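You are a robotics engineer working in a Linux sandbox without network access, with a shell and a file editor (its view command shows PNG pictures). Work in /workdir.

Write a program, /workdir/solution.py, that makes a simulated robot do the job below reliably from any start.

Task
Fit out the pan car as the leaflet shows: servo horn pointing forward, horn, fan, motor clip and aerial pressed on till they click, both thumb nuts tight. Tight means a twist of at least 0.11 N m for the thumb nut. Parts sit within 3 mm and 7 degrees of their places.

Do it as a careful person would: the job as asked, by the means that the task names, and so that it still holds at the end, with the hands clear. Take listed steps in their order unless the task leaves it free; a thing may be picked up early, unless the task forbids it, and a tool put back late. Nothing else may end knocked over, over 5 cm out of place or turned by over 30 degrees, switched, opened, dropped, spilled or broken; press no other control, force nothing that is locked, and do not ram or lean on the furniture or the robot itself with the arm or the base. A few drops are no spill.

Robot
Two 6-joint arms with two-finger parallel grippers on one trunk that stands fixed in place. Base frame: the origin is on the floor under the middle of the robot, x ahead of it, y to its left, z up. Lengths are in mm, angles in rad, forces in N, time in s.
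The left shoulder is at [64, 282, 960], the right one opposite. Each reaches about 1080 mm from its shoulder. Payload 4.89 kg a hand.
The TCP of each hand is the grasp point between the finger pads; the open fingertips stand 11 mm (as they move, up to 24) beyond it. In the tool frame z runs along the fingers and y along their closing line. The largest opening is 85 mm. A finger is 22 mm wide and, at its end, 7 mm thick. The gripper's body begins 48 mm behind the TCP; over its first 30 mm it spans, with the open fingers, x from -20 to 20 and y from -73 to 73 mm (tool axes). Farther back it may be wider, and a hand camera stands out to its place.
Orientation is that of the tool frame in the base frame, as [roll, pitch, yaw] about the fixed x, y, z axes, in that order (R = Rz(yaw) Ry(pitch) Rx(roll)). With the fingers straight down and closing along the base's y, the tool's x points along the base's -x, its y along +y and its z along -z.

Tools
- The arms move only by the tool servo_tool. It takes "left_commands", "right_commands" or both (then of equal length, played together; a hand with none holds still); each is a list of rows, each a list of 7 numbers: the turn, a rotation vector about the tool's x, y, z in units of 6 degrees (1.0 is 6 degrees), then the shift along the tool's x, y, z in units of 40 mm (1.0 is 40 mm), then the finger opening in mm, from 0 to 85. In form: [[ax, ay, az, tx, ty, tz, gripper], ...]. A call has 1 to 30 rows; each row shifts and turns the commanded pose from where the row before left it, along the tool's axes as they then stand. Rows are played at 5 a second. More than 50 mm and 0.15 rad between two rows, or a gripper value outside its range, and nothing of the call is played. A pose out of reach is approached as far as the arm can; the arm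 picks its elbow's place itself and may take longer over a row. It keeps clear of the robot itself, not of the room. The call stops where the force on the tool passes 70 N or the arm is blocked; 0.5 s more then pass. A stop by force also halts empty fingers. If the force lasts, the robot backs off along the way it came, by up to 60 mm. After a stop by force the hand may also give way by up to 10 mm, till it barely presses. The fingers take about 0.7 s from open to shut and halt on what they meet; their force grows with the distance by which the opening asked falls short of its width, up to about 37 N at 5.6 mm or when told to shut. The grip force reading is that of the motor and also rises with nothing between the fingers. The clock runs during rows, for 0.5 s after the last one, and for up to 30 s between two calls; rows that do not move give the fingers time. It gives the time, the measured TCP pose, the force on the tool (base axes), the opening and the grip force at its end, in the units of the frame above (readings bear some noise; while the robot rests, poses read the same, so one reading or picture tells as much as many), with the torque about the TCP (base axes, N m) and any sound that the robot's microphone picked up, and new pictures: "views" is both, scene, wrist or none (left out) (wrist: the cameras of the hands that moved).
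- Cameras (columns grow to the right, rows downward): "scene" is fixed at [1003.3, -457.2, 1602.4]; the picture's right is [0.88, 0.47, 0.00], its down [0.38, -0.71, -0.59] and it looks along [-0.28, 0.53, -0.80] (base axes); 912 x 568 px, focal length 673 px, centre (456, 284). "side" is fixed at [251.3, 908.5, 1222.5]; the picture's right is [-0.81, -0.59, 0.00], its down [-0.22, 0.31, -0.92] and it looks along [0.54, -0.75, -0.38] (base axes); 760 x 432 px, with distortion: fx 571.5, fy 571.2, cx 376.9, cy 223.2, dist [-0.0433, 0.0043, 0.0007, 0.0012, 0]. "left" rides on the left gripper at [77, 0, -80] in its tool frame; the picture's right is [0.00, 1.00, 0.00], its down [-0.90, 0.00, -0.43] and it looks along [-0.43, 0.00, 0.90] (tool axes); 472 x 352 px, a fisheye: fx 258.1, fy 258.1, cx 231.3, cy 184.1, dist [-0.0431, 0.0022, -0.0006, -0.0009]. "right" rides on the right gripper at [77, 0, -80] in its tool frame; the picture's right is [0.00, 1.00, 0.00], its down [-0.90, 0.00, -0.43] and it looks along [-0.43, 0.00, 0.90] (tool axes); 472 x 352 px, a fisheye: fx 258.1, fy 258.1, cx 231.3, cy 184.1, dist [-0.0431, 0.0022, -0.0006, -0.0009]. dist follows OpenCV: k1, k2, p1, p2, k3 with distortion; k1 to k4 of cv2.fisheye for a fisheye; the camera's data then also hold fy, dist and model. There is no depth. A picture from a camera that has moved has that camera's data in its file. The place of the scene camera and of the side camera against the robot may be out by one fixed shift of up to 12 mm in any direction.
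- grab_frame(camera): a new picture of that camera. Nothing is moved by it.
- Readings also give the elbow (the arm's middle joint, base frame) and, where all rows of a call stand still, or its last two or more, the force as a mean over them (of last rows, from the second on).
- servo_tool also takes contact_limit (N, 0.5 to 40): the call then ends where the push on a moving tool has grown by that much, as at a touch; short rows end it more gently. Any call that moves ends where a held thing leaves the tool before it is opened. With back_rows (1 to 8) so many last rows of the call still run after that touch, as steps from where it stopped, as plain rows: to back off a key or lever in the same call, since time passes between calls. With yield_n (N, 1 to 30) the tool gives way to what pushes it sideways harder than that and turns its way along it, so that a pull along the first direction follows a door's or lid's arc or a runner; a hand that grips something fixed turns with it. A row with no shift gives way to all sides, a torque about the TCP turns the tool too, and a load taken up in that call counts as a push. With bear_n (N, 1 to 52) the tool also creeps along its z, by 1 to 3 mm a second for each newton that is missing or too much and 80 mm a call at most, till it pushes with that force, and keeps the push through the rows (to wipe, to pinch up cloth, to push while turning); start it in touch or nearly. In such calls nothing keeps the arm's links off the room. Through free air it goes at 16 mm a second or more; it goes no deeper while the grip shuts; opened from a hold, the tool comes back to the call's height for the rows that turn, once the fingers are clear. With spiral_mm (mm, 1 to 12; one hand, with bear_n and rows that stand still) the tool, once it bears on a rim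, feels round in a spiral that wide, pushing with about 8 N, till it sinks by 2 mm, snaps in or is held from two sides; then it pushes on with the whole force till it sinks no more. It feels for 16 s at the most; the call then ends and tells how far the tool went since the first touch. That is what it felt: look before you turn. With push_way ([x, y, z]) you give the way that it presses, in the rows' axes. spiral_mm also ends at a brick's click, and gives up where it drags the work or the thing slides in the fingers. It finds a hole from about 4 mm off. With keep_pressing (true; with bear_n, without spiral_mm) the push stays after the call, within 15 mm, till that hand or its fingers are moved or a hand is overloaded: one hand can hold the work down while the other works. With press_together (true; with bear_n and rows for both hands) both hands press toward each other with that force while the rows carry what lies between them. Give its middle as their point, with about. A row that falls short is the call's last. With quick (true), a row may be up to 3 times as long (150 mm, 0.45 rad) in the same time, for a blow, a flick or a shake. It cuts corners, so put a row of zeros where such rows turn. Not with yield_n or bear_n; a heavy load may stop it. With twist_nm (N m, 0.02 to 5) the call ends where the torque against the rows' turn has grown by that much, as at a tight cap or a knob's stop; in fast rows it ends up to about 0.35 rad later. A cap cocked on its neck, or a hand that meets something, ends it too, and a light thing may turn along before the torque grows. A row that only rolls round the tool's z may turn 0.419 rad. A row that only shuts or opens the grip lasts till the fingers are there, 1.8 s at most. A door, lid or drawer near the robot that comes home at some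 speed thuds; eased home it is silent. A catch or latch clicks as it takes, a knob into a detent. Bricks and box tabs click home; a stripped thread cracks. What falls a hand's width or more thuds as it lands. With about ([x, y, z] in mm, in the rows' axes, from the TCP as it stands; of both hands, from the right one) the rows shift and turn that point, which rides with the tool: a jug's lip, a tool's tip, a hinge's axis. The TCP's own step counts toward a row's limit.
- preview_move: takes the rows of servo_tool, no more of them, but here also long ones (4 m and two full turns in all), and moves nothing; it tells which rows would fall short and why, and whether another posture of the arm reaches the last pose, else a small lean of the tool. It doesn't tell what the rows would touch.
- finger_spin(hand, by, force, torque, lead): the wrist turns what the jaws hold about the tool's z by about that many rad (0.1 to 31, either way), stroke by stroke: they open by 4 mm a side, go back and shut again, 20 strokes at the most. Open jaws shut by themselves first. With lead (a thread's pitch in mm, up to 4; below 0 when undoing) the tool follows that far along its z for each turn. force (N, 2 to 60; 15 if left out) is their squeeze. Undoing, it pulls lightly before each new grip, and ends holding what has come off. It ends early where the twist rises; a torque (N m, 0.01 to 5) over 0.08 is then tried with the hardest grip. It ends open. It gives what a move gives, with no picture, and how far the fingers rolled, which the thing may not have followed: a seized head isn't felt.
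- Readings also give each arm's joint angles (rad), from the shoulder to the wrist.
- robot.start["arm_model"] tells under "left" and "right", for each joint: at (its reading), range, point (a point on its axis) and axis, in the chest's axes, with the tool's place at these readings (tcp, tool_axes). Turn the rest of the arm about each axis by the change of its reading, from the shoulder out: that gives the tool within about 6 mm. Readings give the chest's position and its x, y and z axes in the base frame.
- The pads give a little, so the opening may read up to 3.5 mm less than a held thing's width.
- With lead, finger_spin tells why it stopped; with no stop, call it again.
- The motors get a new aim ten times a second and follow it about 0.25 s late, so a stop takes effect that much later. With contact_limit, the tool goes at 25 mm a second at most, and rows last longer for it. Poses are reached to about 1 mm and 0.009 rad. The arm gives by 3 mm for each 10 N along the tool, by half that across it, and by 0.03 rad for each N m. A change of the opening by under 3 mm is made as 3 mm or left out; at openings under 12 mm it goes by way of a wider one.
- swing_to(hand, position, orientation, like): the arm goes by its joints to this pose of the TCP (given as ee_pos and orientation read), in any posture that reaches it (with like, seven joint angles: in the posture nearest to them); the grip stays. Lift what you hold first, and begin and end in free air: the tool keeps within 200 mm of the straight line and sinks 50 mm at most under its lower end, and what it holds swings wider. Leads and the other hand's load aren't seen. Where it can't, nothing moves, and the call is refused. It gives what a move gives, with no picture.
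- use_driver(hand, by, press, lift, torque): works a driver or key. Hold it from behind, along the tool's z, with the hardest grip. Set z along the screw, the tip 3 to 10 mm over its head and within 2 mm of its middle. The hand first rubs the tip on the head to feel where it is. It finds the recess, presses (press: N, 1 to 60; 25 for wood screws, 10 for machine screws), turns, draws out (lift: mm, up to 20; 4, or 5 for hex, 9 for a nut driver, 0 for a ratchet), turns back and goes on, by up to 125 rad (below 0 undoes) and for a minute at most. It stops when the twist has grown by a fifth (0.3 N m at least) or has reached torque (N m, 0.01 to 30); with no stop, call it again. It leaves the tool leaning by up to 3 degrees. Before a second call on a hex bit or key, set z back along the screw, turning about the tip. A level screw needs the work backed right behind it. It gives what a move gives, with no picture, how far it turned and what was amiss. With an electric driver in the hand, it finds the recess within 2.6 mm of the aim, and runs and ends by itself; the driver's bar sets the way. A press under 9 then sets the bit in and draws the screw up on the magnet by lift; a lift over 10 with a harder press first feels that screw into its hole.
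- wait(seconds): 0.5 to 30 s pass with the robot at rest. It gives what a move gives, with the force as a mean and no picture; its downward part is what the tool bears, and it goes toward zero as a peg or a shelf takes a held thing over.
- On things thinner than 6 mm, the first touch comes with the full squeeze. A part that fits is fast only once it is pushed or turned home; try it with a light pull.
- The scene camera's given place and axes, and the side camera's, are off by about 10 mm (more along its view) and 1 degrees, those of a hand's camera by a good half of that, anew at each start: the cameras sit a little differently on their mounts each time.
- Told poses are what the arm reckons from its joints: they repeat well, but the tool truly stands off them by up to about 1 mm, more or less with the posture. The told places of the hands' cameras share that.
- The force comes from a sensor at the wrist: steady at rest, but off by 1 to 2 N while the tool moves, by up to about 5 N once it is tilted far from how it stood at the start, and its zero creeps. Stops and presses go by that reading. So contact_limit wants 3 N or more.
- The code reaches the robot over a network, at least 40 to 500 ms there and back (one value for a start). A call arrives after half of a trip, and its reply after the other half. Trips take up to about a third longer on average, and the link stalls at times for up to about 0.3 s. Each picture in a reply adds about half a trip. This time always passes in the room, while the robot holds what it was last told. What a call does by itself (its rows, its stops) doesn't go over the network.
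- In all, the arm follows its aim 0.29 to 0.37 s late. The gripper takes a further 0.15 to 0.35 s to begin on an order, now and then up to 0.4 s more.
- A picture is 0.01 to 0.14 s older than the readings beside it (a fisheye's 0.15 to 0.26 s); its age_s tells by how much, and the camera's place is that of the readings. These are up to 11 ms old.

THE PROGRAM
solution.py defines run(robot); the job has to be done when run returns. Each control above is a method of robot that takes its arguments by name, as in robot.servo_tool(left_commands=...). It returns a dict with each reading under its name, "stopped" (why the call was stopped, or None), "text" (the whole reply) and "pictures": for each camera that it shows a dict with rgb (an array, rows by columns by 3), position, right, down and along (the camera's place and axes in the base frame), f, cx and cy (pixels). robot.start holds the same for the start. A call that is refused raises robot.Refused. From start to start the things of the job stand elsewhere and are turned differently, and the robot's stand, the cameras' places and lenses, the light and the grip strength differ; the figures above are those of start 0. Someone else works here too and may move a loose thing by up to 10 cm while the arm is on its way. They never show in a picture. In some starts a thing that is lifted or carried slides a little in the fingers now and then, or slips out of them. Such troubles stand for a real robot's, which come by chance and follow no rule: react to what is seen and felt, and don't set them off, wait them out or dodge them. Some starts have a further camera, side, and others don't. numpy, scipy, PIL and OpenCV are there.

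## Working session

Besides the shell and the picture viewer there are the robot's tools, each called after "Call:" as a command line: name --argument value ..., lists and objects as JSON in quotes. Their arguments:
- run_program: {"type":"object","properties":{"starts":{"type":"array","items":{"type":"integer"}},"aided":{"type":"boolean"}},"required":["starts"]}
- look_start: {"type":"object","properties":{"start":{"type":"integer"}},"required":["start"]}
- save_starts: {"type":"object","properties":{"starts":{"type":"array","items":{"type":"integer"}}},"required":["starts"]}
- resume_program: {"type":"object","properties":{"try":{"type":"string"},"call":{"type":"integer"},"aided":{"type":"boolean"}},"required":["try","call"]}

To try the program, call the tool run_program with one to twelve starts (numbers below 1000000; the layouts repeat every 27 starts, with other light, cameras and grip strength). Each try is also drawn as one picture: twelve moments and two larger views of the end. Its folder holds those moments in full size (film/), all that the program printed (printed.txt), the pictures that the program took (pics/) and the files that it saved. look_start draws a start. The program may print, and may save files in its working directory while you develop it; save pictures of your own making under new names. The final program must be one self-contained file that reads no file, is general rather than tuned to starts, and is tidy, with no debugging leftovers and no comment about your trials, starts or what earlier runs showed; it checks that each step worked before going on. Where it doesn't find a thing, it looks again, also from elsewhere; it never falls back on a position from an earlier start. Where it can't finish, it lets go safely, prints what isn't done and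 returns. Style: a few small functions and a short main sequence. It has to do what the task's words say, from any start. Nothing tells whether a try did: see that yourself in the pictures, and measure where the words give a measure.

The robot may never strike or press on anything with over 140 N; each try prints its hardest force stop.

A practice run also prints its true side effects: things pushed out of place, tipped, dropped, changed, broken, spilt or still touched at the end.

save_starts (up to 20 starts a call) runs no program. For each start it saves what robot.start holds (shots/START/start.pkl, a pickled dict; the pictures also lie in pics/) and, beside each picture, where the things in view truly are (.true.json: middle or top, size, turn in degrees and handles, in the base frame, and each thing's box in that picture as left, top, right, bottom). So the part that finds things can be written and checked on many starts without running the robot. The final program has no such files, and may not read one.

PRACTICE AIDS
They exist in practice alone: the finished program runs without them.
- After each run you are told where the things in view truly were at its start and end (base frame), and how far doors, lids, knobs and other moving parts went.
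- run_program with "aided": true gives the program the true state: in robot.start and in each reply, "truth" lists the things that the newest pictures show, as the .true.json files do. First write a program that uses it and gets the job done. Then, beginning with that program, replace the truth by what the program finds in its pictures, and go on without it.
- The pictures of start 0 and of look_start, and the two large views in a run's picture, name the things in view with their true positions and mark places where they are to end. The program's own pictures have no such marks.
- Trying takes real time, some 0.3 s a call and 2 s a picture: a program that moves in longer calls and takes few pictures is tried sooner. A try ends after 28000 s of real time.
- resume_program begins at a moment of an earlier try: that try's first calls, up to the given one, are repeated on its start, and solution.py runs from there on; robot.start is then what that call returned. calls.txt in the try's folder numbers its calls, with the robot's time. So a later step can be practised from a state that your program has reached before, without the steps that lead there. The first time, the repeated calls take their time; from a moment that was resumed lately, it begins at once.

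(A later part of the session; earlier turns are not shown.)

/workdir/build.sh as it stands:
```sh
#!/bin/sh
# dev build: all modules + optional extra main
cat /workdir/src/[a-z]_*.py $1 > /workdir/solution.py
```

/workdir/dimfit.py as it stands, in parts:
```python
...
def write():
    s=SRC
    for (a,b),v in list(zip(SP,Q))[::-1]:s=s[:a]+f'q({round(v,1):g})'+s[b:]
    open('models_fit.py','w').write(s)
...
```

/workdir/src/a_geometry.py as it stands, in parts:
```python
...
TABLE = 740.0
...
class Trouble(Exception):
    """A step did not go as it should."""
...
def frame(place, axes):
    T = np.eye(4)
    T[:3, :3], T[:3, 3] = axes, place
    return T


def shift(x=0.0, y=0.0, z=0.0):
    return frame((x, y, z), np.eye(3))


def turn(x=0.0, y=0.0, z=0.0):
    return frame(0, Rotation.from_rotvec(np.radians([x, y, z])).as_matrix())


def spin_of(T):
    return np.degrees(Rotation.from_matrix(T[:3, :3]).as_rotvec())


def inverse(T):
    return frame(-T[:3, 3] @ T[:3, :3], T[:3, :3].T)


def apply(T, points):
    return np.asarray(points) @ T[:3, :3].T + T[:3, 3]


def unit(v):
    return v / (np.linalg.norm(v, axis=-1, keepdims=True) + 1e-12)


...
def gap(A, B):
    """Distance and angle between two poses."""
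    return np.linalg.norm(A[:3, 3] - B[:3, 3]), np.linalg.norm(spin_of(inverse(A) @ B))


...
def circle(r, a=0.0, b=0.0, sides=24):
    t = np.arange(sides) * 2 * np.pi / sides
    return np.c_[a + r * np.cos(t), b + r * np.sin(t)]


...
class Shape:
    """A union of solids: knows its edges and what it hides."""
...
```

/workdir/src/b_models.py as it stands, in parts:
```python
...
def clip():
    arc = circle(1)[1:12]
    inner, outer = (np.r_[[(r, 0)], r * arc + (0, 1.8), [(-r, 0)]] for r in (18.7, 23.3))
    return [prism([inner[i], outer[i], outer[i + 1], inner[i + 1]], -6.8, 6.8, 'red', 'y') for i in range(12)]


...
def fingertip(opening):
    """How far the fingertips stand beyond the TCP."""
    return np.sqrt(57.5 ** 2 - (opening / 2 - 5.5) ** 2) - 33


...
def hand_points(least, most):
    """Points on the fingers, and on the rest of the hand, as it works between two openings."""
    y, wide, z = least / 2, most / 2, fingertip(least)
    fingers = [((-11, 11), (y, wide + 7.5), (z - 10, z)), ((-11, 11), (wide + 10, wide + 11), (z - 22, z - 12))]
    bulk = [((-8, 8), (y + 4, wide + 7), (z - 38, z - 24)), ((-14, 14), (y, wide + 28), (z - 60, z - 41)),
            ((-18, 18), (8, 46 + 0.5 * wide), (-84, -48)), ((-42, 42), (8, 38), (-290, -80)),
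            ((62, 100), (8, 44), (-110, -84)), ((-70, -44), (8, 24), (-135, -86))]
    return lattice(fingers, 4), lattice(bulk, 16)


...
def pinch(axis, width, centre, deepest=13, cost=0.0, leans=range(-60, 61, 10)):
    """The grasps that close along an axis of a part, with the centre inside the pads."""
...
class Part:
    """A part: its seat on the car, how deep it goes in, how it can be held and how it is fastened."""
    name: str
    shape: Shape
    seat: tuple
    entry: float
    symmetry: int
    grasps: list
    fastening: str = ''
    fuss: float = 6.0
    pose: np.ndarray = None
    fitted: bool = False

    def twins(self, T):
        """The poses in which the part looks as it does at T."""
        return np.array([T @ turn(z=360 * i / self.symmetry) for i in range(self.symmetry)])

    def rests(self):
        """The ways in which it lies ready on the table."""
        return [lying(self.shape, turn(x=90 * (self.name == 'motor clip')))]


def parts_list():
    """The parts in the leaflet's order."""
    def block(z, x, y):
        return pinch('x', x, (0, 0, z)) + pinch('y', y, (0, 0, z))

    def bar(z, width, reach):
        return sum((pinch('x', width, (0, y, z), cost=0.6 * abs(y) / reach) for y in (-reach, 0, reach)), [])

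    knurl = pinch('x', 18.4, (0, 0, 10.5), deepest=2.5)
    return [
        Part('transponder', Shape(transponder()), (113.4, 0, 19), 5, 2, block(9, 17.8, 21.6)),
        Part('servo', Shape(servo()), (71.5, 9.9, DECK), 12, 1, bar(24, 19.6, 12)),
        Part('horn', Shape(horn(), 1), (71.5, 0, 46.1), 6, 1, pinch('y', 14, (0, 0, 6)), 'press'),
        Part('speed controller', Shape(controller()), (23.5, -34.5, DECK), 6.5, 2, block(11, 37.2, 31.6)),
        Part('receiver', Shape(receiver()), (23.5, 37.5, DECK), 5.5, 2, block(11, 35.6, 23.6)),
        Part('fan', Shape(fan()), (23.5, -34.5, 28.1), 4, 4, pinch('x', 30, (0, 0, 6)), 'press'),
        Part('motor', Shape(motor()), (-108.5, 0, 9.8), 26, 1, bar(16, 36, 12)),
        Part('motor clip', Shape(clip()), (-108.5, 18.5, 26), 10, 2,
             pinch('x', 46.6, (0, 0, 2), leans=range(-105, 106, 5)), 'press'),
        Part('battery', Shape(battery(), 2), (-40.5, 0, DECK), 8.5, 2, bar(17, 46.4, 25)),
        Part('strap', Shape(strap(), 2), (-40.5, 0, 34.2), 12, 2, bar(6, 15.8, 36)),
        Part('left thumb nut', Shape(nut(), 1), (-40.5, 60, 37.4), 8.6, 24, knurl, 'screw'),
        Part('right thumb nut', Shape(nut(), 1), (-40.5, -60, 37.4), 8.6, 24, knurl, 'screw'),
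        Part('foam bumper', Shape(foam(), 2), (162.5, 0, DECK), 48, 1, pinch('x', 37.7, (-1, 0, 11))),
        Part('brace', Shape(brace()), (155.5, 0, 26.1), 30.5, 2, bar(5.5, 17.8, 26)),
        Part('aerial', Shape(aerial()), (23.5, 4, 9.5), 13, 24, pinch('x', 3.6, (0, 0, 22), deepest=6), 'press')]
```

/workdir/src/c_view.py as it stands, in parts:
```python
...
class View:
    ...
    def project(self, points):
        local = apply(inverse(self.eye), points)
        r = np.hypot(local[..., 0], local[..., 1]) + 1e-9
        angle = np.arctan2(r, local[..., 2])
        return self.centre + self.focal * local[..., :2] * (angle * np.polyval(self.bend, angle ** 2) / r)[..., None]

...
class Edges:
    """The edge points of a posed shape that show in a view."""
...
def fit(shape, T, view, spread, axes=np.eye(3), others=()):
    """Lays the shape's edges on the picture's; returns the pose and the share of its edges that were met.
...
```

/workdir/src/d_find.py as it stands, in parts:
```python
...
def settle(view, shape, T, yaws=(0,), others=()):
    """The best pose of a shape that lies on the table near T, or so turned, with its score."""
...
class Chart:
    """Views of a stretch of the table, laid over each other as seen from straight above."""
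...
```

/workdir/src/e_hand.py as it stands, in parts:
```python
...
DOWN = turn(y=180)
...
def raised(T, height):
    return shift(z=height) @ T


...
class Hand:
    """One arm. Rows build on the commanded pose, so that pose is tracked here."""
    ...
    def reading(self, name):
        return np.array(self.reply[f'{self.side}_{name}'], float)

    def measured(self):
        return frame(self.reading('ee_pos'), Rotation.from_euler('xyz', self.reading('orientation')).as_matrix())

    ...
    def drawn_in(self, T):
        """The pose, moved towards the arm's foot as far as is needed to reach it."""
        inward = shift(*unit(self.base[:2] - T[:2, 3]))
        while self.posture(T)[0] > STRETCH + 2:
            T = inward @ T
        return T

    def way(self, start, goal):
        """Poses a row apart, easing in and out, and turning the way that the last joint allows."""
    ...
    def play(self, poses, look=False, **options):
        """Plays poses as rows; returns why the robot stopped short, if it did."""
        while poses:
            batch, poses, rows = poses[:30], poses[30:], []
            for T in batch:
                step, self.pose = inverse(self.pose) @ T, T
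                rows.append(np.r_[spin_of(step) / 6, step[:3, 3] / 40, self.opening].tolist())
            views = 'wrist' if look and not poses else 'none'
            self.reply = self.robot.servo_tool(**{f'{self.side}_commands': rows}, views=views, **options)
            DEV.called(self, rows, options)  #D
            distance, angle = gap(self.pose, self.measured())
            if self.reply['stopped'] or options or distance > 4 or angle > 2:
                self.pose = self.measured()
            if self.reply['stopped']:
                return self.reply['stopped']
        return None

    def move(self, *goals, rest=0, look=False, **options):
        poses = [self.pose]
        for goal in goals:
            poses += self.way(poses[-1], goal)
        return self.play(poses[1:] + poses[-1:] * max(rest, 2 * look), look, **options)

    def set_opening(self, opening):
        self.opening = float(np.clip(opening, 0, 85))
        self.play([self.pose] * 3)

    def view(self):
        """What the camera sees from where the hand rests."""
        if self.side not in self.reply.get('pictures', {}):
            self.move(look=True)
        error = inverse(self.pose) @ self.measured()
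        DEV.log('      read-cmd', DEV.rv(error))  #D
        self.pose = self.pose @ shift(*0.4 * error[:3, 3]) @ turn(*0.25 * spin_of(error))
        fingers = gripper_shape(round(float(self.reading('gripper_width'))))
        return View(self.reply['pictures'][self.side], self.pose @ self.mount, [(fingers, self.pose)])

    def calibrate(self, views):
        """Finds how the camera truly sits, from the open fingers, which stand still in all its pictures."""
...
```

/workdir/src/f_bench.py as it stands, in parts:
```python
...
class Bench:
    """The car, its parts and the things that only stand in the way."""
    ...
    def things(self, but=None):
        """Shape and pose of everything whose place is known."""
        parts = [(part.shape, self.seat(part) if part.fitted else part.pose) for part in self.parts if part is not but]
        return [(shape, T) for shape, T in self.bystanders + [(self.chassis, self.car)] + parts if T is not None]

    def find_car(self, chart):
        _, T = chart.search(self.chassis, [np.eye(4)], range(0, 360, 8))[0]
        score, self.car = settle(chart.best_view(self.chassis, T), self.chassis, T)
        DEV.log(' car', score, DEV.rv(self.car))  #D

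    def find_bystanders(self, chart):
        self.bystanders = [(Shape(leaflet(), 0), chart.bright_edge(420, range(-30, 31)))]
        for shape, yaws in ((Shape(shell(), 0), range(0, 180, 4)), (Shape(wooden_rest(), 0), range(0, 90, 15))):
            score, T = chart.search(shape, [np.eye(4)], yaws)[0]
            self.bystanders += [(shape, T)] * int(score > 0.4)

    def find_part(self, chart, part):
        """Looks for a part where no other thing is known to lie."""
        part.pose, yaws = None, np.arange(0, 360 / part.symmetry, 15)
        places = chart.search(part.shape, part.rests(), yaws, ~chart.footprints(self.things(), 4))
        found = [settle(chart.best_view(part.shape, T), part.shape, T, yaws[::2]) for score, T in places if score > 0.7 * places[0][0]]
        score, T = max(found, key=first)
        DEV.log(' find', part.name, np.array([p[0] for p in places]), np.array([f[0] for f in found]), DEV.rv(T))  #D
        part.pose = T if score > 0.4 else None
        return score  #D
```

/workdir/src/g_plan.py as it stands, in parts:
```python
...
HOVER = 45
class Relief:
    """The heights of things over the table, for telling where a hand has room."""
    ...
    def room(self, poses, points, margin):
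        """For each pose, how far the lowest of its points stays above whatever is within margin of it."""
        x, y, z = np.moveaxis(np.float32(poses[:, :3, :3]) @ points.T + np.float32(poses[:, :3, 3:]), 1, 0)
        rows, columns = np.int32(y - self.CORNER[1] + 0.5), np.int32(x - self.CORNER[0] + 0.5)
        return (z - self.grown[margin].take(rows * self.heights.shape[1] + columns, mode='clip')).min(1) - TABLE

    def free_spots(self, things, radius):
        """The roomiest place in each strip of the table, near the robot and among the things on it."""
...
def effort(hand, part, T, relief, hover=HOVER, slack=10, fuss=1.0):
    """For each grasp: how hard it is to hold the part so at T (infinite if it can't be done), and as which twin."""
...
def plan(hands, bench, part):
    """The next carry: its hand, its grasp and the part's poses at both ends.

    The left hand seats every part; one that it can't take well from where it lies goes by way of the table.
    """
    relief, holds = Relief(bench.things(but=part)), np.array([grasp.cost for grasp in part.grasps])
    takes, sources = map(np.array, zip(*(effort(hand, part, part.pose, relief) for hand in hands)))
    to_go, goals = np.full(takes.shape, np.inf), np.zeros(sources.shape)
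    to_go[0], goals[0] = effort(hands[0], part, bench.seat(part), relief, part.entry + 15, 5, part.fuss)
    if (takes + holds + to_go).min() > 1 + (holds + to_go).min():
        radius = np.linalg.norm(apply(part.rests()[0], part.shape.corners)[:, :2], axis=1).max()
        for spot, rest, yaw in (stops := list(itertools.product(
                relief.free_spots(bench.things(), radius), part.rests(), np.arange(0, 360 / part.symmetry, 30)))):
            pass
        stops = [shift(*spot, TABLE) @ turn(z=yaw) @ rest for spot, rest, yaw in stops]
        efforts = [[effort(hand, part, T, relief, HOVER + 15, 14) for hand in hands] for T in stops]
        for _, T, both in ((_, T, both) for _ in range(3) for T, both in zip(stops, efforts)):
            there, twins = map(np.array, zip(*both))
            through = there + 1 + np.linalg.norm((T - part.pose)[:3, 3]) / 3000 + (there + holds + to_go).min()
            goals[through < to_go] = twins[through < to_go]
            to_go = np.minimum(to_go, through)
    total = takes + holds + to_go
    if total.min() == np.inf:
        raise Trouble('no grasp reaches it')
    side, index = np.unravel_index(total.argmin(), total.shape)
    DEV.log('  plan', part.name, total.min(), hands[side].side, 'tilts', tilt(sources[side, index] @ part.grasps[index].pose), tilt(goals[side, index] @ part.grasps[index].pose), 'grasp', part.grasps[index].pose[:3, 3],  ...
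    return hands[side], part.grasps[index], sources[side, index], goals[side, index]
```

```bash
cd /workdir && export OMP_NUM_THREADS=1 && python3 - <<'EOF'
s=open('src/g_plan.py').read()
s=s.replace('''        for spot, rest, yaw in (stops := list(itertools.product(
                relief.free_spots(bench.things(), radius), part.rests(), np.arange(0, 360 / part.symmetry, 30)))):
            pass
        stops = [shift(*spot, TABLE) @ turn(z=yaw) @ rest for spot, rest, yaw in stops]
''','''        stops = [shift(*spot, TABLE) @ turn(z=yaw) @ rest for spot in relief.free_spots(bench.things(), radius)
                 for rest in part.rests() for yaw in np.arange(0, 360 / part.symmetry, 30)]
''')
s=s.replace("effort(hands[0], part, bench.seat(part), relief, part.entry + 15, 5, part.fuss)","effort(hands[0], part, raised(bench.seat(part), part.proud), relief, part.entry + 15, 5, part.fuss)")
s+='''

def route(hand, bench, goal):
    """Poses that take the hand and its load to the goal, rising as far as is needed to pass over things."""
    relief, (fingers, bulk) = Relief(bench.things(but=hand.load)), hand_points(round(min(hand.opening, 80)), 85)
    load = apply(hand.hold, hand.load.shape.points[::4]) if hand.load else fingers[:0]
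    points, ends = np.float32(np.r_[fingers[::3], bulk, load]), (hand.pose, goal)
    for level in np.arange(min(T[2, 3] for T in ends), 1150, 15):
        start, end = (hand.drawn_in(raised(T, max(level - T[2, 3], 0))) for T in ends)
        steps = np.array([start] + hand.way(start, end))
        if relief.room(np.r_[steps, (steps[1:] + steps[:-1]) / 2], points, 9).min() > 12:
            break
    return start, end, goal
'''
open('src/g_plan.py','w').write(s)
s=open('src/b_models.py').read()
s=s.replace("    fuss: float = 6.0\n","    fuss: float = 6.0\n    proud: float = 0.0\n").replace("leans=range(-105, 106, 5)), 'press'),","leans=range(-105, 106, 5)), 'press', fuss=0.5, proud=4),")
s=s.replace("pinch('y', 14, (0, 0, 6)), 'press')","pinch('y', 14, (0, 0, 6)) + pinch('x', 31, (8.5, 0, 3), cost=0.5), 'press')")
s=s.replace("bar(16, 36, 12))","bar(16, 36, 12) + pinch('y', 64, (0, -6.5, 16), cost=0.5))").replace("bar(5.5, 17.8, 26))","bar(5.5, 17.8, 26) + pinch('y', 79.4, (0, 0, 5.5), cost=0.7))")
s=s.replace("    y, wide, z = least / 2, most / 2, fingertip(least)","    y, wide, z = least / 2, min(most, 85) / 2, fingertip(least)")
open('src/b_models.py','w').write(s)
s=open('src/e_hand.py').read()
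s=s.replace('''        for goal in goals:
            poses += self.way(poses[-1], goal)
''','''        for goal in goals:
            poses += self.way(poses[-1], goal) if max(gap(poses[-1], goal)) > 0.01 else []
''')
s=s.replace("        DEV.log('      read-cmd', DEV.rv(error))  #D\n","")
open('src/e_hand.py','w').write(s)
EOF
cat > src/z_dev.py <<'EOF'

class Dev:
    def __init__(s):
        s.f=None;s.views=[];s.ims=[];s.n=0;s.calls=0;s.truth=None
    def log(s,*a):
        if s.f is None:s.f=open('dev.txt','w')
        np.set_printoptions(suppress=True,linewidth=250,precision=2)
        print(*[round(float(v),2) if isinstance(v,(float,np.floating)) else v for v in a],file=s.f,flush=True)
    def rv(s,T):return np.r_[T[:3,3],np.degrees(Rotation.from_matrix(T[:3,:3]).as_rotvec())]
    def called(s,h,rows,o):
        r=h.reply;s.calls+=1
        extra=[l for l in r['text'].split('\n') if l.strip() and not l.startswith(('t:','left_','right_','chest','left joints allow','right joints allow','truth'))]
        s.log(f'    #{s.calls} t{r["t"]}',h.side[0],len(rows),o or '','at',h.measured()[:3,3].round(1),'err',(h.measured()[:3,3]-h.pose[:3,3]).round(1),'F',h.reading('force').round(1),'w',h.reading('gripper_width'),r['stopped'] or '',' | '.join(extra)[:400])
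    def keep(s,tag,v,**k):
        s.views.append(dict(tag=tag,picture=v.picture,eye=v.eye,pose=v.blockers[0][1],**k))
    def show(s,tag,v,items,c,half,n=300):
        s.keep(tag,v,poses=[T for _,T in items])
        c=np.asarray(c,float);d=c-v.eye[:3,3];L=np.linalg.norm(d);d/=L
        r=unit(v.eye[:3,0]-d*(d@v.eye[:3,0]));dn=np.cross(d,r);a=np.linspace(-half,half,n)
        qq=v.project(c+a[None,:,None]*r+a[:,None,None]*dn).astype(np.float32)
        im=cv2.remap(v.rgb[:,:,::-1],qq,None,cv2.INTER_CUBIC);im=(np.clip(im/230.,0,1)**0.7*255).astype(np.uint8)
        for k,(sh,T) in enumerate(items):
            try:e=Edges(v,sh,T,[o for j,o in enumerate(items) if j!=k])
            except Trouble:continue
            D=apply(T,e.points)-v.eye[:3,3];D=D[D@d>1];D=D*(L/(D@d))[:,None]
            for x,y in zip(D@r,D@dn):
                if max(abs(x),abs(y))<half:cv2.circle(im,(int(round((x+half)/2/half*(n-1)*16)),int(round((y+half)/2/half*(n-1)*16))),10,[(0,255,0),(0,255,255)][min(k,1)],-1,cv2.LINE_AA,4)
        cv2.putText(im,f'{s.n} #{s.calls} {tag}',(3,13),0,0.45,(255,255,0),1,cv2.LINE_AA)
        cv2.imwrite(f'o{s.n:03d}.png',im);s.n+=1
    def state(s,hands,bench):
        import pickle
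        pickle.dump(dict(car=bench.car,by=[T for _,T in bench.bystanders],parts=[(p.pose,p.fitted) for p in bench.parts],hands=[(h.pose,h.mount,h.opening,h.base) for h in hands]),open(f'state{s.calls:03d}.pkl','wb'))
    def restore(s,hands,bench,f):
        import pickle
        d=pickle.load(open(f,'rb'));bench.car=d['car']
        bench.bystanders=[(Shape(m(),0),T) for m,T in zip((leaflet,shell,wooden_rest),d['by'])]
        for p,(T,ft) in zip(bench.parts,d['parts']):p.pose,p.fitted=T,ft
        for h,v in zip(hands,d['hands']):h.pose,h.mount,h.opening,h.base=v
    def dump(s):
        import pickle;pickle.dump(s.views,open('views.pkl','wb'))
DEV=Dev()
EOF
cat > src/h_work.py <<'EOF'

# ---------------------------------------------------------------- the work

def travel(hand, bench, goal):
    """Goes to the goal over whatever is in between, and returns the view from there."""
    if hand.move(*route(hand, bench, goal), look=True):
        raise Trouble('the hand was stopped on its way')
    return hand.view()


def park(hand):
    home = shift(560, 520 * hand.sign, 1000) @ DOWN
    if gap(hand.pose, home)[0] > 5:
        hand.move(hand.drawn_in(raised(hand.pose, max(920 - hand.pose[2, 3], 0))), home)


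def survey(hands, bench):
    """Looks over the whole table with both hand cameras and finds the car and the loose parts."""
    views = []
    for hand, lanes in zip(hands[::-1], ((-260, -60), (120, 320, 520, 700))):
        park(hands[hand.sign > 0])
        seen = []
        for T in ([shift(760, y, 950) @ turn(y=5) for y in lanes] + [shift(930, y, 930) @ turn(y=-15) for y in lanes[::-1]]):
            hand.move(T @ DOWN, look=True)
            seen.append(hand.view())
        hand.calibrate(seen)
        views += seen
        [DEV.keep('survey', v) for v in seen]  #D
    coarse, fine = Chart(views, (590, -420), (1240, 860), 4), Chart(views, (590, -420), (1200, 800), 2)
    bench.find_bystanders(coarse)
    bench.find_car(coarse)
    for part in sorted(bench.parts, key=lambda part: (part.name == 'foam bumper', -np.ptp(part.shape.corners))):
        if not part.fitted:
            bench.find_part(fine, part)


def measure_hold(hand, view, spread):
    """Measures how the part sits in the fingers; returns the share of its edges that show there."""
    T, met = fit(hand.load.shape, hand.pose @ hand.hold, view, spread, hand.pose[:3, :3])
    DEV.log('  hold', met, DEV.rv(inverse(hand.pose) @ T)[:3] - hand.hold[:3, 3], spin_of(inverse(hand.pose) @ T @ inverse(hand.hold)))  #D
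    DEV.show('hold', view, [(hand.load.shape, T)], apply(T, hand.load.shape.middle), 12 + np.ptp(hand.load.shape.corners) / 2)  #D
    hand.hold = inverse(hand.pose) @ T
    return met


def pick(hand, bench, part, grasp, T):
    hand.opening = 85
    view = travel(hand, bench, raised(T @ grasp.pose, HOVER))
    score, part.pose = settle(view, part.shape, T, others=bench.things(but=part))
    DEV.log('  seen', score, DEV.rv(inverse(T) @ part.pose))  #D
    DEV.show('seen', view, [(part.shape, part.pose)], apply(T, part.shape.middle), 12 + np.ptp(part.shape.corners) / 2)  #D
    if score < 0.3:
        raise Trouble('it is not where it was')
    goal = (T if part.symmetry < 24 else frame(part.pose[:3, 3], T[:3, :3])) if 0 else part.pose @ grasp.pose
    hand.opening = min(grasp.width + 10, 85)
    hand.move(raised(goal, HOVER - 5), rest=3)
    if hand.move(raised(goal, 20)) or hand.move(goal, contact_limit=8):
        raise Trouble('the fingers met something')
    hand.move(goal, rest=1)
    hand.set_opening(0)
    hand.load, hand.hold = part, inverse(hand.pose) @ part.pose
    hand.move(raised(hand.pose, HOVER), look=True)
    measure_hold(hand, hand.view(), (1.5, 1, 0.5, 1, 2, 3))


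def release(hand, width, rise):
    hand.set_opening(max(width + 5, 12))
    hand.load = None
    hand.move(raised(hand.pose, rise))


def set_down(hand, bench, grasp, T):
    part = hand.load
    travel(hand, bench, raised(T @ inverse(hand.hold), HOVER))
    measure_hold(hand, hand.view(), (2, 0.3, 1, 0.5, 4, 0.5))
    goal = T @ inverse(hand.hold)
    hand.move(raised(goal, 10))
    hand.move(raised(goal, -2), contact_limit=4)
    part.pose = frame((*(hand.pose @ hand.hold)[:2, 3], T[2, 3]), T[:3, :3])
    release(hand, grasp.width + 9, HOVER)


def measure_car(bench, view, spread):
    others = [(part.shape, bench.seat(part)) for part in bench.parts if part.fitted]
    T, met = fit(bench.chassis, bench.car, view, spread, others=others)
    DEV.log('  car', met, DEV.rv(inverse(bench.car) @ T))  #D
    bench.car = T
    return met


def line_up(hand, bench, twin, height):
    """Brings the held part over its seat, measuring both there."""
    part = hand.load
    view = travel(hand, bench, raised(bench.car @ twin @ inverse(hand.hold), height))
    measure_hold(hand, view, (2, 0.3, 1, 0.5, 4, 0.5))
    view.blockers.append((part.shape, hand.pose @ hand.hold))
    measure_car(bench, view, (2, 2, 0.5, 0.1, 0.1, 0.7))
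    DEV.show('car', view, [(bench.chassis, bench.car)] + [(p.shape, bench.seat(p)) for p in bench.parts if p.fitted], (bench.car @ twin)[:3, 3], 60)  #D
    return bench.car @ twin @ inverse(hand.hold)


def seat(hand, bench, grasp, T):
    part = hand.load
    twin = inverse(bench.car) @ raised(T, -part.proud)
    line_up(hand, bench, twin, part.entry + 15)
    goal = line_up(hand, bench, twin, part.entry + 15)
    hand.move(raised(goal, part.entry + 4), rest=1)
    hand.move(raised(goal, -3), contact_limit=5)
    DEV.log('  seated', DEV.rv(inverse(goal @ hand.hold) @ hand.pose @ hand.hold))  #D
    if part.fastening == 'press' and not part.proud:
        for force in (15, 30, 45):
            hand.play([hand.pose] * 8, bear_n=force)
            DEV.log('  pressed', DEV.rv(inverse(goal @ hand.hold) @ hand.pose @ hand.hold))  #D
            if 'click' in hand.reply['text']:
                break
    if part.fastening == 'screw':
        hand.reply = hand.robot.finger_spin(hand=hand.side, by=30, force=20, torque=0.15, lead=0.8)
        DEV.called(hand, [], {})  #D
        hand.pose = hand.measured()
    release(hand, grasp.width, 10)
    hand.opening = 85
    hand.move(raised(hand.pose, 35), look=True)
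    view = hand.view()
    measure_car(bench, view, (1, 1, 0.5, 0.1, 0.1, 0.5))
    T, met = fit(part.shape, bench.car @ twin, view, (1.5, 1.5, 1.5, 3, 3, 3), others=bench.things(but=part))
    DEV.log('  CHECK', part.name, met, DEV.rv(inverse(bench.car @ twin) @ T))  #D
    DEV.show('check', view, [(part.shape, T)] + bench.things(but=part)[3:], apply(T, part.shape.middle), 15 + np.ptp(part.shape.corners) / 2)  #D
    part.fitted = True


def fit_part(hands, bench, part):
    for _ in range(4):
        hand, grasp, source, goal = plan(hands, bench, part)
        park(hands[hand.sign > 0])
        pick(hand, bench, part, grasp, source)
        if gap(goal, bench.seat(part))[0] < 10:
            return seat(hand, bench, grasp, goal)
        set_down(hand, bench, grasp, goal)
EOF
cat > m1.py <<'EOF'

def run(robot):
    import traceback
    hands, bench = [Hand(robot, 'left'), Hand(robot, 'right')], Bench()
    try:
        survey(hands, bench)
        for part in bench.parts:
            DEV.log('==', part.name); DEV.state(hands, bench)
            fit_part(hands, bench, part)
        park(hands[0])
    except Exception:
        print(traceback.format_exc()[-600:]); DEV.log(traceback.format_exc())
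    DEV.dump()
EOF
./build.sh m1.py && python3 -c "import solution"
cat > osheet.py <<'EOF'
import sys,glob,cv2,numpy as np
d=sorted(glob.glob(f'runs/*{sys.argv[1]}'))[-1];fs=sorted(glob.glob(d+'/o*.png'))
sel=[]
for a in sys.argv[2:]:
    sel+=list(range(int(a.split('-')[0]),int(a.split('-')[-1])+1))
ims=[cv2.imread(fs[i]) for i in sel if i<len(fs)];cols=min(len(ims),5)
while len(ims)%cols:ims.append(ims[0]*0)
cv2.imwrite('v/a.png',np.vstack([np.hstack(ims[i:i+cols]) for i in range(0,len(ims),cols)]));print(d,len(fs))
EOF
```

```text
(no output)
```

Call:
run_program --starts '[22]'

```text
start 22: the program ran to its end; ended at 101 s after 28 calls; force stops 0; side effects: none; picture: runs/009_start22/film.png
truly, at the start (base frame, mm): pan car chassis middle [848.0, 129.0, 769.0], turned -94.0 degrees; steering servo middle [833.0, 377.0, 761.0], turned 6.0 degrees; radio receiver middle [694.0, 164.0, 748.0], turned 151.0 degrees; speed controller middle [696.0, 70.0, 752.0], turned 170.0 degrees; lap transponder middle [885.0, 352.0, 747.0], turned 158.0 degrees; short race battery middle [690.0, -161.0, 752.0], turned -93.0 degrees; battery strap middle [888.0, -195.0, 745.0], turned -83.0 degrees; foam bumper middle [655.0, 342.0, 749.0], turned 60.0 degrees; bumper brace middle [839.0, 459.0, 744.0], turned 80.0 degrees; brushless motor middle [826.0, -261.0, 758.0], turned 65.0 degrees; servo horn middle [932.0, 392.0, 745.0], turned 37.0 degrees; cooling fan middle [687.0, 245.0, 745.0], turned -93.0 degrees; motor clip middle [713.0, -93.0, 747.0], turned 75.0 degrees; aerial mast middle [791.0, 417.0, 782.0], turned -60.0 degrees; thumb nut middle [898.0, -115.0, 746.0], turned -112.0 degrees; thumb nut middle [648.0, -279.0, 746.0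], turned 154.0 degrees
truly, at the end (base frame, mm): pan car chassis middle [848.0, 129.0, 769.0], turned -94.0 degrees; steering servo middle [833.0, 377.0, 761.0], turned 6.0 degrees; radio receiver middle [694.0, 164.0, 748.0], turned 151.0 degrees; speed controller middle [696.0, 70.0, 752.0], turned 170.0 degrees; lap transponder middle [856.0, 242.0, 767.0], turned 86.0 degrees; short race battery middle [690.0, -161.0, 752.0], turned -93.0 degrees; battery strap middle [888.0, -195.0, 745.0], turned -83.0 degrees; foam bumper middle [655.0, 342.0, 749.0], turned 60.0 degrees; bumper brace middle [839.0, 459.0, 744.0], turned 80.0 degrees; brushless motor middle [826.0, -261.0, 758.0], turned 65.0 degrees; servo horn middle [932.0, 392.0, 745.0], turned 37.0 degrees; cooling fan middle [687.0, 245.0, 745.0], turned -93.0 degrees; motor clip middle [713.0, -93.0, 747.0], turned 75.0 degrees; aerial mast middle [791.0, 417.0, 782.0], turned -60.0 degrees; thumb nut middle [898.0, -115.0, 746.0], turned -112.0 degrees; thumb nut middle [648.0, -279.0, 746.0], turned 154.0 degrees
.pose, relief) for hand in hands)))
                                         ~~~~~~^^^^^^^^^^^^^^^^^^^^^^^^^^^^^^^
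  File "solution.py", line 833, in effort
    twins, widths = part.twins(T), np.array([grasp.width for grasp in part.grasps])
                    ~~~~~~~~~~^^^
  File "solution.py", line 357, in twins
    return np.array([T @ turn(z=360 * i / self.symmetry) for i in range(self.symmetry)])
                     ~~^~~~~~~~~~~~~~~~~~~~~~~~~~~~~~~~~
ValueError: matmul: Input operand 0 does not have enough dimensions (has 0, gufunc core with signature (n?,k),(k,m?)->(n?,m?) requires 1)
```

```bash
cd /workdir
cat runs/009_start22/dev.txt | cut -c1-260 | tail -48; python3 osheet.py start22 0-9
```

```text
 find foam bumper [0.7  0.64 0.61] [0.42 0.39 0.32] [ 652.71  341.23  740.      0.      0.   -120.65]
== transponder
  plan transponder 0.35 left tilts 0.0 0.0 grasp [-0.  -0.  30.9] to [854.22 241.94 759.  ]
    #15 t75.0 l 14  at [883.7 351.8 815.8] err [-0.7 -0.4 -0.1] F [ 0.6 -0.5  0.3] w 85.0  
  seen 0.53 [ 0.71  0.1  -0.    0.   -0.    3.32]
    #16 t77.0 l 5  at [884.7 352.3 810.5] err [-0.4  0.3 -0.4] F [ 0.4 -0.2  0.2] w 27.6  
    #17 t78.3 l 2  at [884.4 351.8 790.8] err [-0.7 -0.2 -0.1] F [-0.1  0.   0.2] w 27.6  
    #18 t80.0 l 2 {'contact_limit': 8} at [884.2 351.6 771.2] err [-0.9 -0.4  0.3] F [ 0.3 -0.3  0.5] w 27.6  
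    #19 t81.2 l 2  at [885.  352.2 770.3] err [-0.1  0.2 -0.6] F [ 0.3 -1.   0.4] w 27.6  
    #20 t83.2 l 3  at [885.  352.2 770.4] err [-0.1  0.2 -0.5] F [ 0.2 -0.6  0.8] w 17.8  
    #21 t85.1 l 5  at [885.5 352.5 815.7] err [ 0.4  0.5 -0.2] F [ 0.1 -0.2 -0.3] w 17.8  
  hold 0.53 [-0.08 -0.18  0.18] [ 0.02  2.71 -0.19]
    #22 t89.8 l 18  at [853.3 242.5 810. ] err [ 0.6  0.3 -0. ] F [ 0.5 -0.3  0.2] w 17.8  
  hold 0.58 [ 0.45  0.07 -0.78] [ 0.   -2.28  0.02]
  car 0.35 [ 0.57  0.05 -0.8  -0.05 -0.14 -0.39]
    #23 t92.1 l 4  at [854.9 243.1 808.7] err [-0.2  0.7 -0.1] F [ 0.2 -0.2  0.2] w 17.8  
  hold 0.62 [ 0.21  0.01 -0.4 ] [ 0.   -0.52 -0.  ]
  car 0.36 [-0.27 -0.49  0.24  0.05  0.05  0.11]
    #24 t94.2 l 3  at [855.9 241.8 798. ] err [ 0.1 -0.3  0.5] F [ 0.1 -0.2  0.6] w 17.8  
    #25 t95.8 l 2 {'contact_limit': 5} at [856.  242.1 790.3] err [ 0.2 -0.   4.8] F [ 0.3 -0.1  1.4] w 17.8 stopped in row 2 (left hand): the force on the tool changed by as much as was asked; the commanded pose now lies on the row's line, as far along as the
  seated [-0.01  0.15  1.79 -0.02  0.08  0.01]
    #26 t97.4 l 3  at [856.  242.2 790.4] err [0.  0.1 0.1] F [ 0.2 -0.4  0.3] w 22.8  
    #27 t98.7 l 2  at [856.1 242.3 800.4] err [0.1 0.2 0.1] F [ 0.3 -0.5 -0.1] w 22.8  
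    #28 t100.5 l 5  at [855.8 242.  835. ] err [-0.2 -0.1 -0.3] F [ 0.5  0.  -0.3] w 85.0  
  car 0.35 [-0.14  0.27  0.08  0.06  0.12  0.04]
  CHECK transponder 0.6 [-0.23  0.18  2.19  0.26 -0.41 -0.28]
== servo
Traceback (most recent call last):
  File "solution.py", line 1070, in run
    fit_part(hands, bench, part)
    ~~~~~~~~^^^^^^^^^^^^^^^^^^^^
  File "solution.py", line 1015, in fit_part
    hand, grasp, source, goal = plan(hands, bench, part)
                                ~~~~^^^^^^^^^^^^^^^^^^^^
  File "solution.py", line 851, in plan
    takes, sources = map(np.array, zip(*(effort(hand, part, part.pose, relief) for hand in hands)))
                                   ~~~^^^^^^^^^^^^^^^^^^^^^^^^^^^^^^^^^^^^^^^^^^^^^^^^^^^^^^^^^^^^
  File "solution.py", line 851, in <genexpr>
    takes, sources = map(np.array, zip(*(effort(hand, part, part.pose, relief) for hand in hands)))
                                         ~~~~~~^^^^^^^^^^^^^^^^^^^^^^^^^^^^^^^
  File "solution.py", line 833, in effort
    twins, widths = part.twins(T), np.array([grasp.width for grasp in part.grasps])
                    ~~~~~~~~~~^^^
  File "solution.py", line 357, in twins
    return np.array([T @ turn(z=360 * i / self.symmetry) for i in range(self.symmetry)])
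                     ~~^~~~~~~~~~~~~~~~~~~~~~~~~~~~~~~~~
ValueError: matmul: Input operand 0 does not have enough dimensions (has 0, gufunc core with signature (n?,k),(k,m?)->(n?,m?) requires 1)

runs/009_start22 7
```

View /workdir/v/a.png

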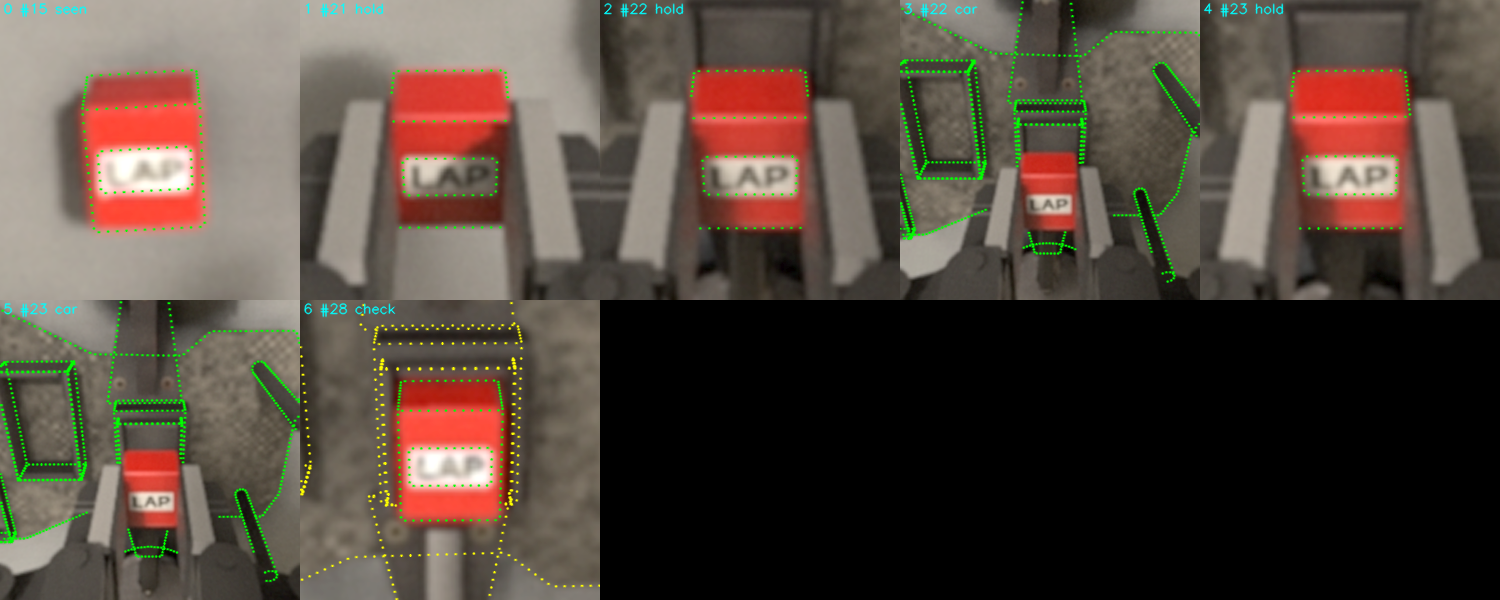

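```bash
cd /workdir && export OMP_NUM_THREADS=1 && grep -m1 -o "stopped in row.*" runs/009_start22/dev.txt; grep find runs/009_start22/dev.txt | cut -c1-70 | head -16; python3 - <<'EOF'
s=open('src/e_hand.py').read()
s=s.replace('''            distance, angle = gap(self.pose, self.measured())
            if self.reply['stopped'] or options or distance > 4 or angle > 2:
                self.pose = self.measured()
            if self.reply['stopped']:
''','''            if self.reply['stopped'] or 'bear_n' in options:
                self.pose = raised(self.pose, (self.measured() - self.pose)[2, 3])
            distance, angle = gap(self.pose, self.measured())
            if distance > 2.5 or angle > 1.5:
                self.pose = self.measured()
            if self.reply['stopped']:
''')
open('src/e_hand.py','w').write(s)
s=open('src/f_bench.py').read()
s=s.replace("score > 0.4 else None","score > 0.25 else None")
open('src/f_bench.py','w').write(s)
s=open('src/b_models.py').read()
s=s.replace("(113.4, 0, 19), 5, 2","(113.4, 0, 20.5), 4, 2")
open('src/b_models.py','w').write(s)
s=open('src/h_work.py').read()
s=s.replace("    hand.move(goal, rest=1)\n","").replace("    goal = (T if part.symmetry < 24 else frame(part.pose[:3, 3], T[:3, :3])) if 0 else part.pose @ grasp.pose\n","    part.pose = part.pose if part.symmetry < 24 else frame(part.pose[:3, 3], T[:3, :3])\n    goal = part.pose @ grasp.pose\n")
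s=s.replace("(1.5, 1, 0.5, 1, 2, 3))","(1, 0.7, 0.15, 0.3, 0.3, 3))").replace("(2, 0.3, 1, 0.5, 4, 0.5)","(1, 0.1, 0.15, 0.2, 0.3, 0.3)")
s=s.replace("    line_up(hand, bench, twin, part.entry + 15)\n    goal","    goal")
s=s.replace("    hand.move(raised(goal, -3), contact_limit=5)\n","    hand.move(raised(goal, -6), contact_limit=5)\n")
open('src/h_work.py','w').write(s)
EOF
sed -i "s/' | '.join(extra)\[:400\]/' | '.join(extra).replace('the force on the tool changed by as much as was asked','touch')[:600]/; s/r\['stopped'\] or '',/'STOP' if r['stopped'] else '',/" src/z_dev.py
./build.sh m1.py
```

```text
stopped in row 2 (left hand): the force on the tool changed by as much as was asked; the commanded pose now lies on the row's line, as far along as the tool got stopped in row 2 (left hand): the force on the tool changed by as much as was asked; the commanded pose now lies on the row's line, as far along as the tool got
 find strap [0.74 0.64 0.62] [0.59 0.58 0.58] [ 886.89 -194.26  740.  
 find battery [0.6  0.46 0.39] [0.44 0.  ] [ 689.86 -161.31  740.     
 find aerial [0.8  0.48 0.45] [0.52] [789.58 416.45 740.     0.     0.
 find brace [0.76 0.46 0.44] [0.63] [837.69 459.42 740.     0.     0. 
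 find motor [0.72 0.41 0.41] [0.21] [ 830.71 -263.58  740.      0.    
 find servo [0.61 0.46 0.4 ] [0.4  0.18] [ 833.54  376.41  740.      0
 find motor clip [0.89 0.38 0.38] [0.64] [700.57 -90.36 746.8   75.59 
 find speed controller [0.86 0.34 0.31] [0.49] [695.31  70.53 740.    
 find receiver [0.74 0.54 0.5 ] [0.58 0.25] [692.9  164.76 740.     0.
 find horn [0.78 0.56 0.54] [0.72 0.25] [ 938.34  396.83  740.      0.
 find fan [0.89 0.63 0.58] [0.43 0.3 ] [685.75 245.35 740.     0.    -
 find transponder [0.9  0.36 0.33] [0.48] [884.38 352.24 740.     0.  
 find left thumb nut [0.85 0.3  0.27] [0.64] [ 898.14 -114.55  740.   
 find right thumb nut [0.3  0.27 0.25] [0.   0.19 0.1 ] [971.09 465.13
 find foam bumper [0.7  0.64 0.61] [0.42 0.39 0.32] [ 652.71  341.23  
```

Call:
run_program --starts '[22]'

```text
start 22: the program ran to its end; ended at 245 s after 92 calls; force stops 0; side effects: none; picture: runs/010_start22/film.png
truly, at the start (base frame, mm): pan car chassis middle [848.0, 129.0, 769.0], turned -94.0 degrees; steering servo middle [833.0, 377.0, 761.0], turned 6.0 degrees; radio receiver middle [694.0, 164.0, 748.0], turned 151.0 degrees; speed controller middle [696.0, 70.0, 752.0], turned 170.0 degrees; lap transponder middle [885.0, 352.0, 747.0], turned 158.0 degrees; short race battery middle [690.0, -161.0, 752.0], turned -93.0 degrees; battery strap middle [888.0, -195.0, 745.0], turned -83.0 degrees; foam bumper middle [655.0, 342.0, 749.0], turned 60.0 degrees; bumper brace middle [839.0, 459.0, 744.0], turned 80.0 degrees; brushless motor middle [826.0, -261.0, 758.0], turned 65.0 degrees; servo horn middle [932.0, 392.0, 745.0], turned 37.0 degrees; cooling fan middle [687.0, 245.0, 745.0], turned -93.0 degrees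; motor clip middle [713.0, -93.0, 747.0], turned 75.0 degrees; aerial mast middle [791.0, 417.0, 782.0], turned -60.0 degrees; thumb nut middle [898.0, -115.0, 746.0], turned -112.0 degrees; thumb nut middle [648.0, -279.0, 746.0], turned 154.0 degrees
truly, at the end (base frame, mm): pan car chassis middle [849.0, 129.0, 769.0], turned -94.0 degrees; steering servo middle [843.0, 201.0, 770.0], turned -94.0 degrees; radio receiver middle [812.0, 154.0, 757.0], turned 86.0 degrees; speed controller middle [884.0, 151.0, 761.0], turned -94.0 degrees; lap transponder middle [855.0, 242.0, 767.0], turned 86.0 degrees; short race battery middle [690.0, -161.0, 752.0], turned -93.0 degrees; battery strap middle [888.0, -195.0, 745.0], turned -83.0 degrees; foam bumper middle [655.0, 342.0, 749.0], turned 60.0 degrees; bumper brace middle [839.0, 459.0, 744.0], turned 80.0 degrees; brushless motor middle [826.0, -261.0, 758.0], turned 65.0 degrees; servo horn middle [853.0, 209.0, 792.0], turned -94.0 degrees; cooling fan middle [884.0, 151.0, 774.0], turned -93.0 degrees; motor clip middle [713.0, -93.0, 747.0], turned 75.0 degrees; aerial mast middle [791.0, 417.0, 782.0], turned -60.0 degrees; thumb nut middle [898.0, -115.0, 746.0], turned -112.0 degrees; thumb nut middle [648.0, -279.0, 746.0], turned 154.0 degrees
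.pose, relief) for hand in hands)))
                                         ~~~~~~^^^^^^^^^^^^^^^^^^^^^^^^^^^^^^^
  File "solution.py", line 835, in effort
    twins, widths = part.twins(T), np.array([grasp.width for grasp in part.grasps])
                    ~~~~~~~~~~^^^
  File "solution.py", line 357, in twins
    return np.array([T @ turn(z=360 * i / self.symmetry) for i in range(self.symmetry)])
                     ~~^~~~~~~~~~~~~~~~~~~~~~~~~~~~~~~~~
ValueError: matmul: Input operand 0 does not have enough dimensions (has 0, gufunc core with signature (n?,k),(k,m?)->(n?,m?) requires 1)
```

```bash
cd /workdir && sed -n '/== servo/,/== motor/p' runs/010_start22/dev.txt | grep -v -E "^    #[0-9]+ t[0-9.]+ [lr] [0-9]+  at" | sed 's/stopped in row . (left hand): touch; the commanded pose now lies on the row.s line, as far along as the tool got//g' | cut -c1-420; python3 osheet.py start22 5-29
```

```text
== servo
  plan servo 0.19 left tilts 0.0 0.08 grasp [ 0.    0.   39.34] to [843.39 200.71 748.05]
  seen 0.53 [ 0.33 -0.45 -0.    0.    0.    0.05]
    #30 t106.9 l 2 {'contact_limit': 8} at [833.2 376.  778.9] err [-0.2 -0.6 -0.4] F [0.2 0.  0.3] w 29.7  
  hold 0.3 [-0.56  0.02  0.04] [ 0.06 -0.17 -0.32]
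  hold 0.32 [ 0.17 -0.04 -0.06] [-0.01 -0.03 -0.09]
  car 0.32 [ 0.45  0.78  0.11  0.05 -0.01  0.01]
    #35 t120.0 l 2 {'contact_limit': 5} at [842.8 201.1 787.9] err [ 0.4 -0.1  6.4] F [ 0.3 -0.2  2.1] w 19.9 STOP 
  seated [-0.   0.   0.4 -0.  -0.  -0. ]
  car 0.31 [-0.03  0.28 -0.23  0.08 -0.02 -0.  ]
  CHECK servo 0.47 [-0.45  0.39  1.77 -0.33  0.55 -0.69]
== horn
  plan horn 0.32 left tilts 0.0 0.12 grasp [ 0.   -0.   26.48] to [852.33 200.62 785.58]
  seen 0.68 [-0.05  0.17  0.   -0.    0.   -0.59]
    #42 t133.2 l 2 {'contact_limit': 8} at [938.8 396.9 766.4] err [ 0.1  0.1 -0.1] F [0.4 0.1 0.7] w 24.1  
  hold 0.43 [-0.28 -0.12 -0.02] [ 0.03 -0.07 -0.42]
  hold 0.27 [0.02 0.08 0.  ] [-0.02  0.02  0.  ]
  car 0.33 [-0.13 -0.34 -0.16 -0.07 -0.14 -0.37]
    #47 t146.5 l 2 {'contact_limit': 5} at [852.9 200.6 814.5] err [-0.2  0.1  8.4] F [-0.2 -0.4  1.5] w 14.0 STOP 
  seated [ 0.    0.    2.44 -0.    0.   -0.  ]
    #48 t149.0 l 8 {'bear_n': 15} at [853.7 200.4 814.4] err [ 0.6 -0.1 -0.1] F [-2.1  0.2 14.8] w 14.0  
  pressed [ 0.    0.    2.34 -0.    0.   -0.  ]
    #49 t151.4 l 8 {'bear_n': 30} at [853.5 200.3 813.1] err [ 0.4 -0.2 -1.3] F [-5.9  2.1 29.7] w 14.0  heard: snap
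  pressed [ 0.    0.    1.04 -0.    0.   -0.  ]
    #50 t153.9 l 8 {'bear_n': 45} at [853.6 200.3 810.3] err [ 0.5 -0.2 -2.8] F [-8.4  1.5 44.4] w 14.0  
  pressed [-0.   -0.   -1.76 -0.    0.   -0.  ]
  car 0.36 [-0.02 -0.18  0.12 -0.07 -0.09  0.35]
  CHECK horn 0.45 [ 0.69  0.84  2.52  0.53 -0.55 -1.  ]
== speed controller
  plan speed controller 0.37 left tilts 0.0 0.2 grasp [-0.   -0.   31.49] to [884.32 150.39 748.08]
  seen 0.41 [-2.35 -0.33 -0.    0.   -0.    0.45]
    #57 t168.1 l 2 {'contact_limit': 8} at [696.3  70.9 771.9] err [-0.4  0.3  0.4] F [ 0.5 -0.1  0.5] w 47.2  
  hold 0.31 [-1.19 -0.09  0.  ] [ 0.01  0.02 -0.34]
  hold 0.3 [ 0.28 -0.02  0.08] [-0.01 -0.15  0.08]
  car 0.3 [-0.36  0.09  0.22  0.1   0.06  0.  ]
    #62 t181.0 l 2 {'contact_limit': 5} at [883.  150.  780.8] err [-0.4 -0.1  7. ] F [0.2 0.4 1.6] w 38.1 STOP 
  seated [-0.   -0.    1.01  0.   -0.    0.  ]
  car 0.33 [ 0.3   0.03 -0.12  0.01 -0.03  0.01]
  CHECK speed controller 0.37 [ 0.52  0.16  0.2   0.38 -0.48 -0.14]
== receiver
  plan receiver 0.36 left tilts 0.0 0.19 grasp [-0.   -0.   31.67] to [812.34 154.65 748.21]
  seen 0.61 [ 0.73 -0.66  0.    0.   -0.    0.74]
    #69 t195.0 l 2 {'contact_limit': 8} at [693.5 163.9 771.3] err [ 0.1  0.1 -0.4] F [ 0.2 -0.5  0.4] w 45.1  
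  hold 0.57 [-0.64 -0.07  0.02] [-0.    0.06  0.21]
  hold 0.64 [ 0.02 -0.02  0.  ] [ 0.03  0.08 -0.09]
  car 0.3 [-0.15  0.05  0.24  0.1   0.11 -0.07]
    #74 t206.8 l 2 {'contact_limit': 5} at [811.6 154.5 780.6] err [-0.1 -0.2  6.4] F [ 0.3 -0.3  0.6] w 36.0 STOP 
  seated [-0.   -0.    0.44  0.   -0.   -0.  ]
  car 0.3 [ 0.42  0.3  -0.26 -0.07  0.03  0.04]
  CHECK receiver 0.61 [ 0.56 -0.12  1.27  1.52  0.01 -0.01]
== fan
  plan fan 0.21 left tilts 0.0 0.12 grasp [-0.   -0.   25.71] to [883.93 150.61 767.61]
  seen 0.44 [ 0.67  1.44 -0.    0.   -0.   -3.04]
    #81 t220.5 l 2 {'contact_limit': 8} at [686.9 244.6 765.8] err [0.4 0.2 0.1] F [ 0.3 -0.7  0.6] w 40.2  
  hold 0.21 [ 0.62 -0.28  0.04] [-0.01  0.01  0.56]
  hold 0.26 [ 0.51 -0.01  0.01] [ 0.03  0.07 -0.09]
  car 0.31 [-0.35 -0.04  0.28  0.09 -0.06  0.08]
    #86 t231.8 l 2 {'contact_limit': 5} at [884.9 150.6 796. ] err [-0.3  0.1  8.4] F [-0.3  0.   1.8] w 30.1 STOP 
  seated [-0.   -0.01  2.38  0.   -0.   -0.  ]
    #87 t234.3 l 8 {'bear_n': 15} at [885.3 150.4 795.6] err [ 0.1 -0.1 -0.4] F [-3.7  1.2 14.3] w 30.1  
  pressed [-0.   -0.01  1.98  0.   -0.   -0.  ]
    #88 t236.7 l 8 {'bear_n': 30} at [885.1 150.5 794.8] err [-0.1  0.  -0.8] F [-7.8  1.6 28.9] w 30.1  heard: snap
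  pressed [-0.   -0.    1.18  0.   -0.   -0.  ]
    #89 t239.2 l 8 {'bear_n': 45} at [885.6 150.4 792.9] err [ 0.4 -0.1 -1.9] F [-12.2   1.6  44.4] w 30.1  
  pressed [ 0.    0.   -0.72  0.   -0.   -0.  ]
  car 0.31 [-0.12 -0.4   0.02 -0.01  0.06 -0.15]
  CHECK fan 0.37 [-0.6   0.56 -0.74  0.41  0.72  0.28]
== motor
runs/010_start22 30
```

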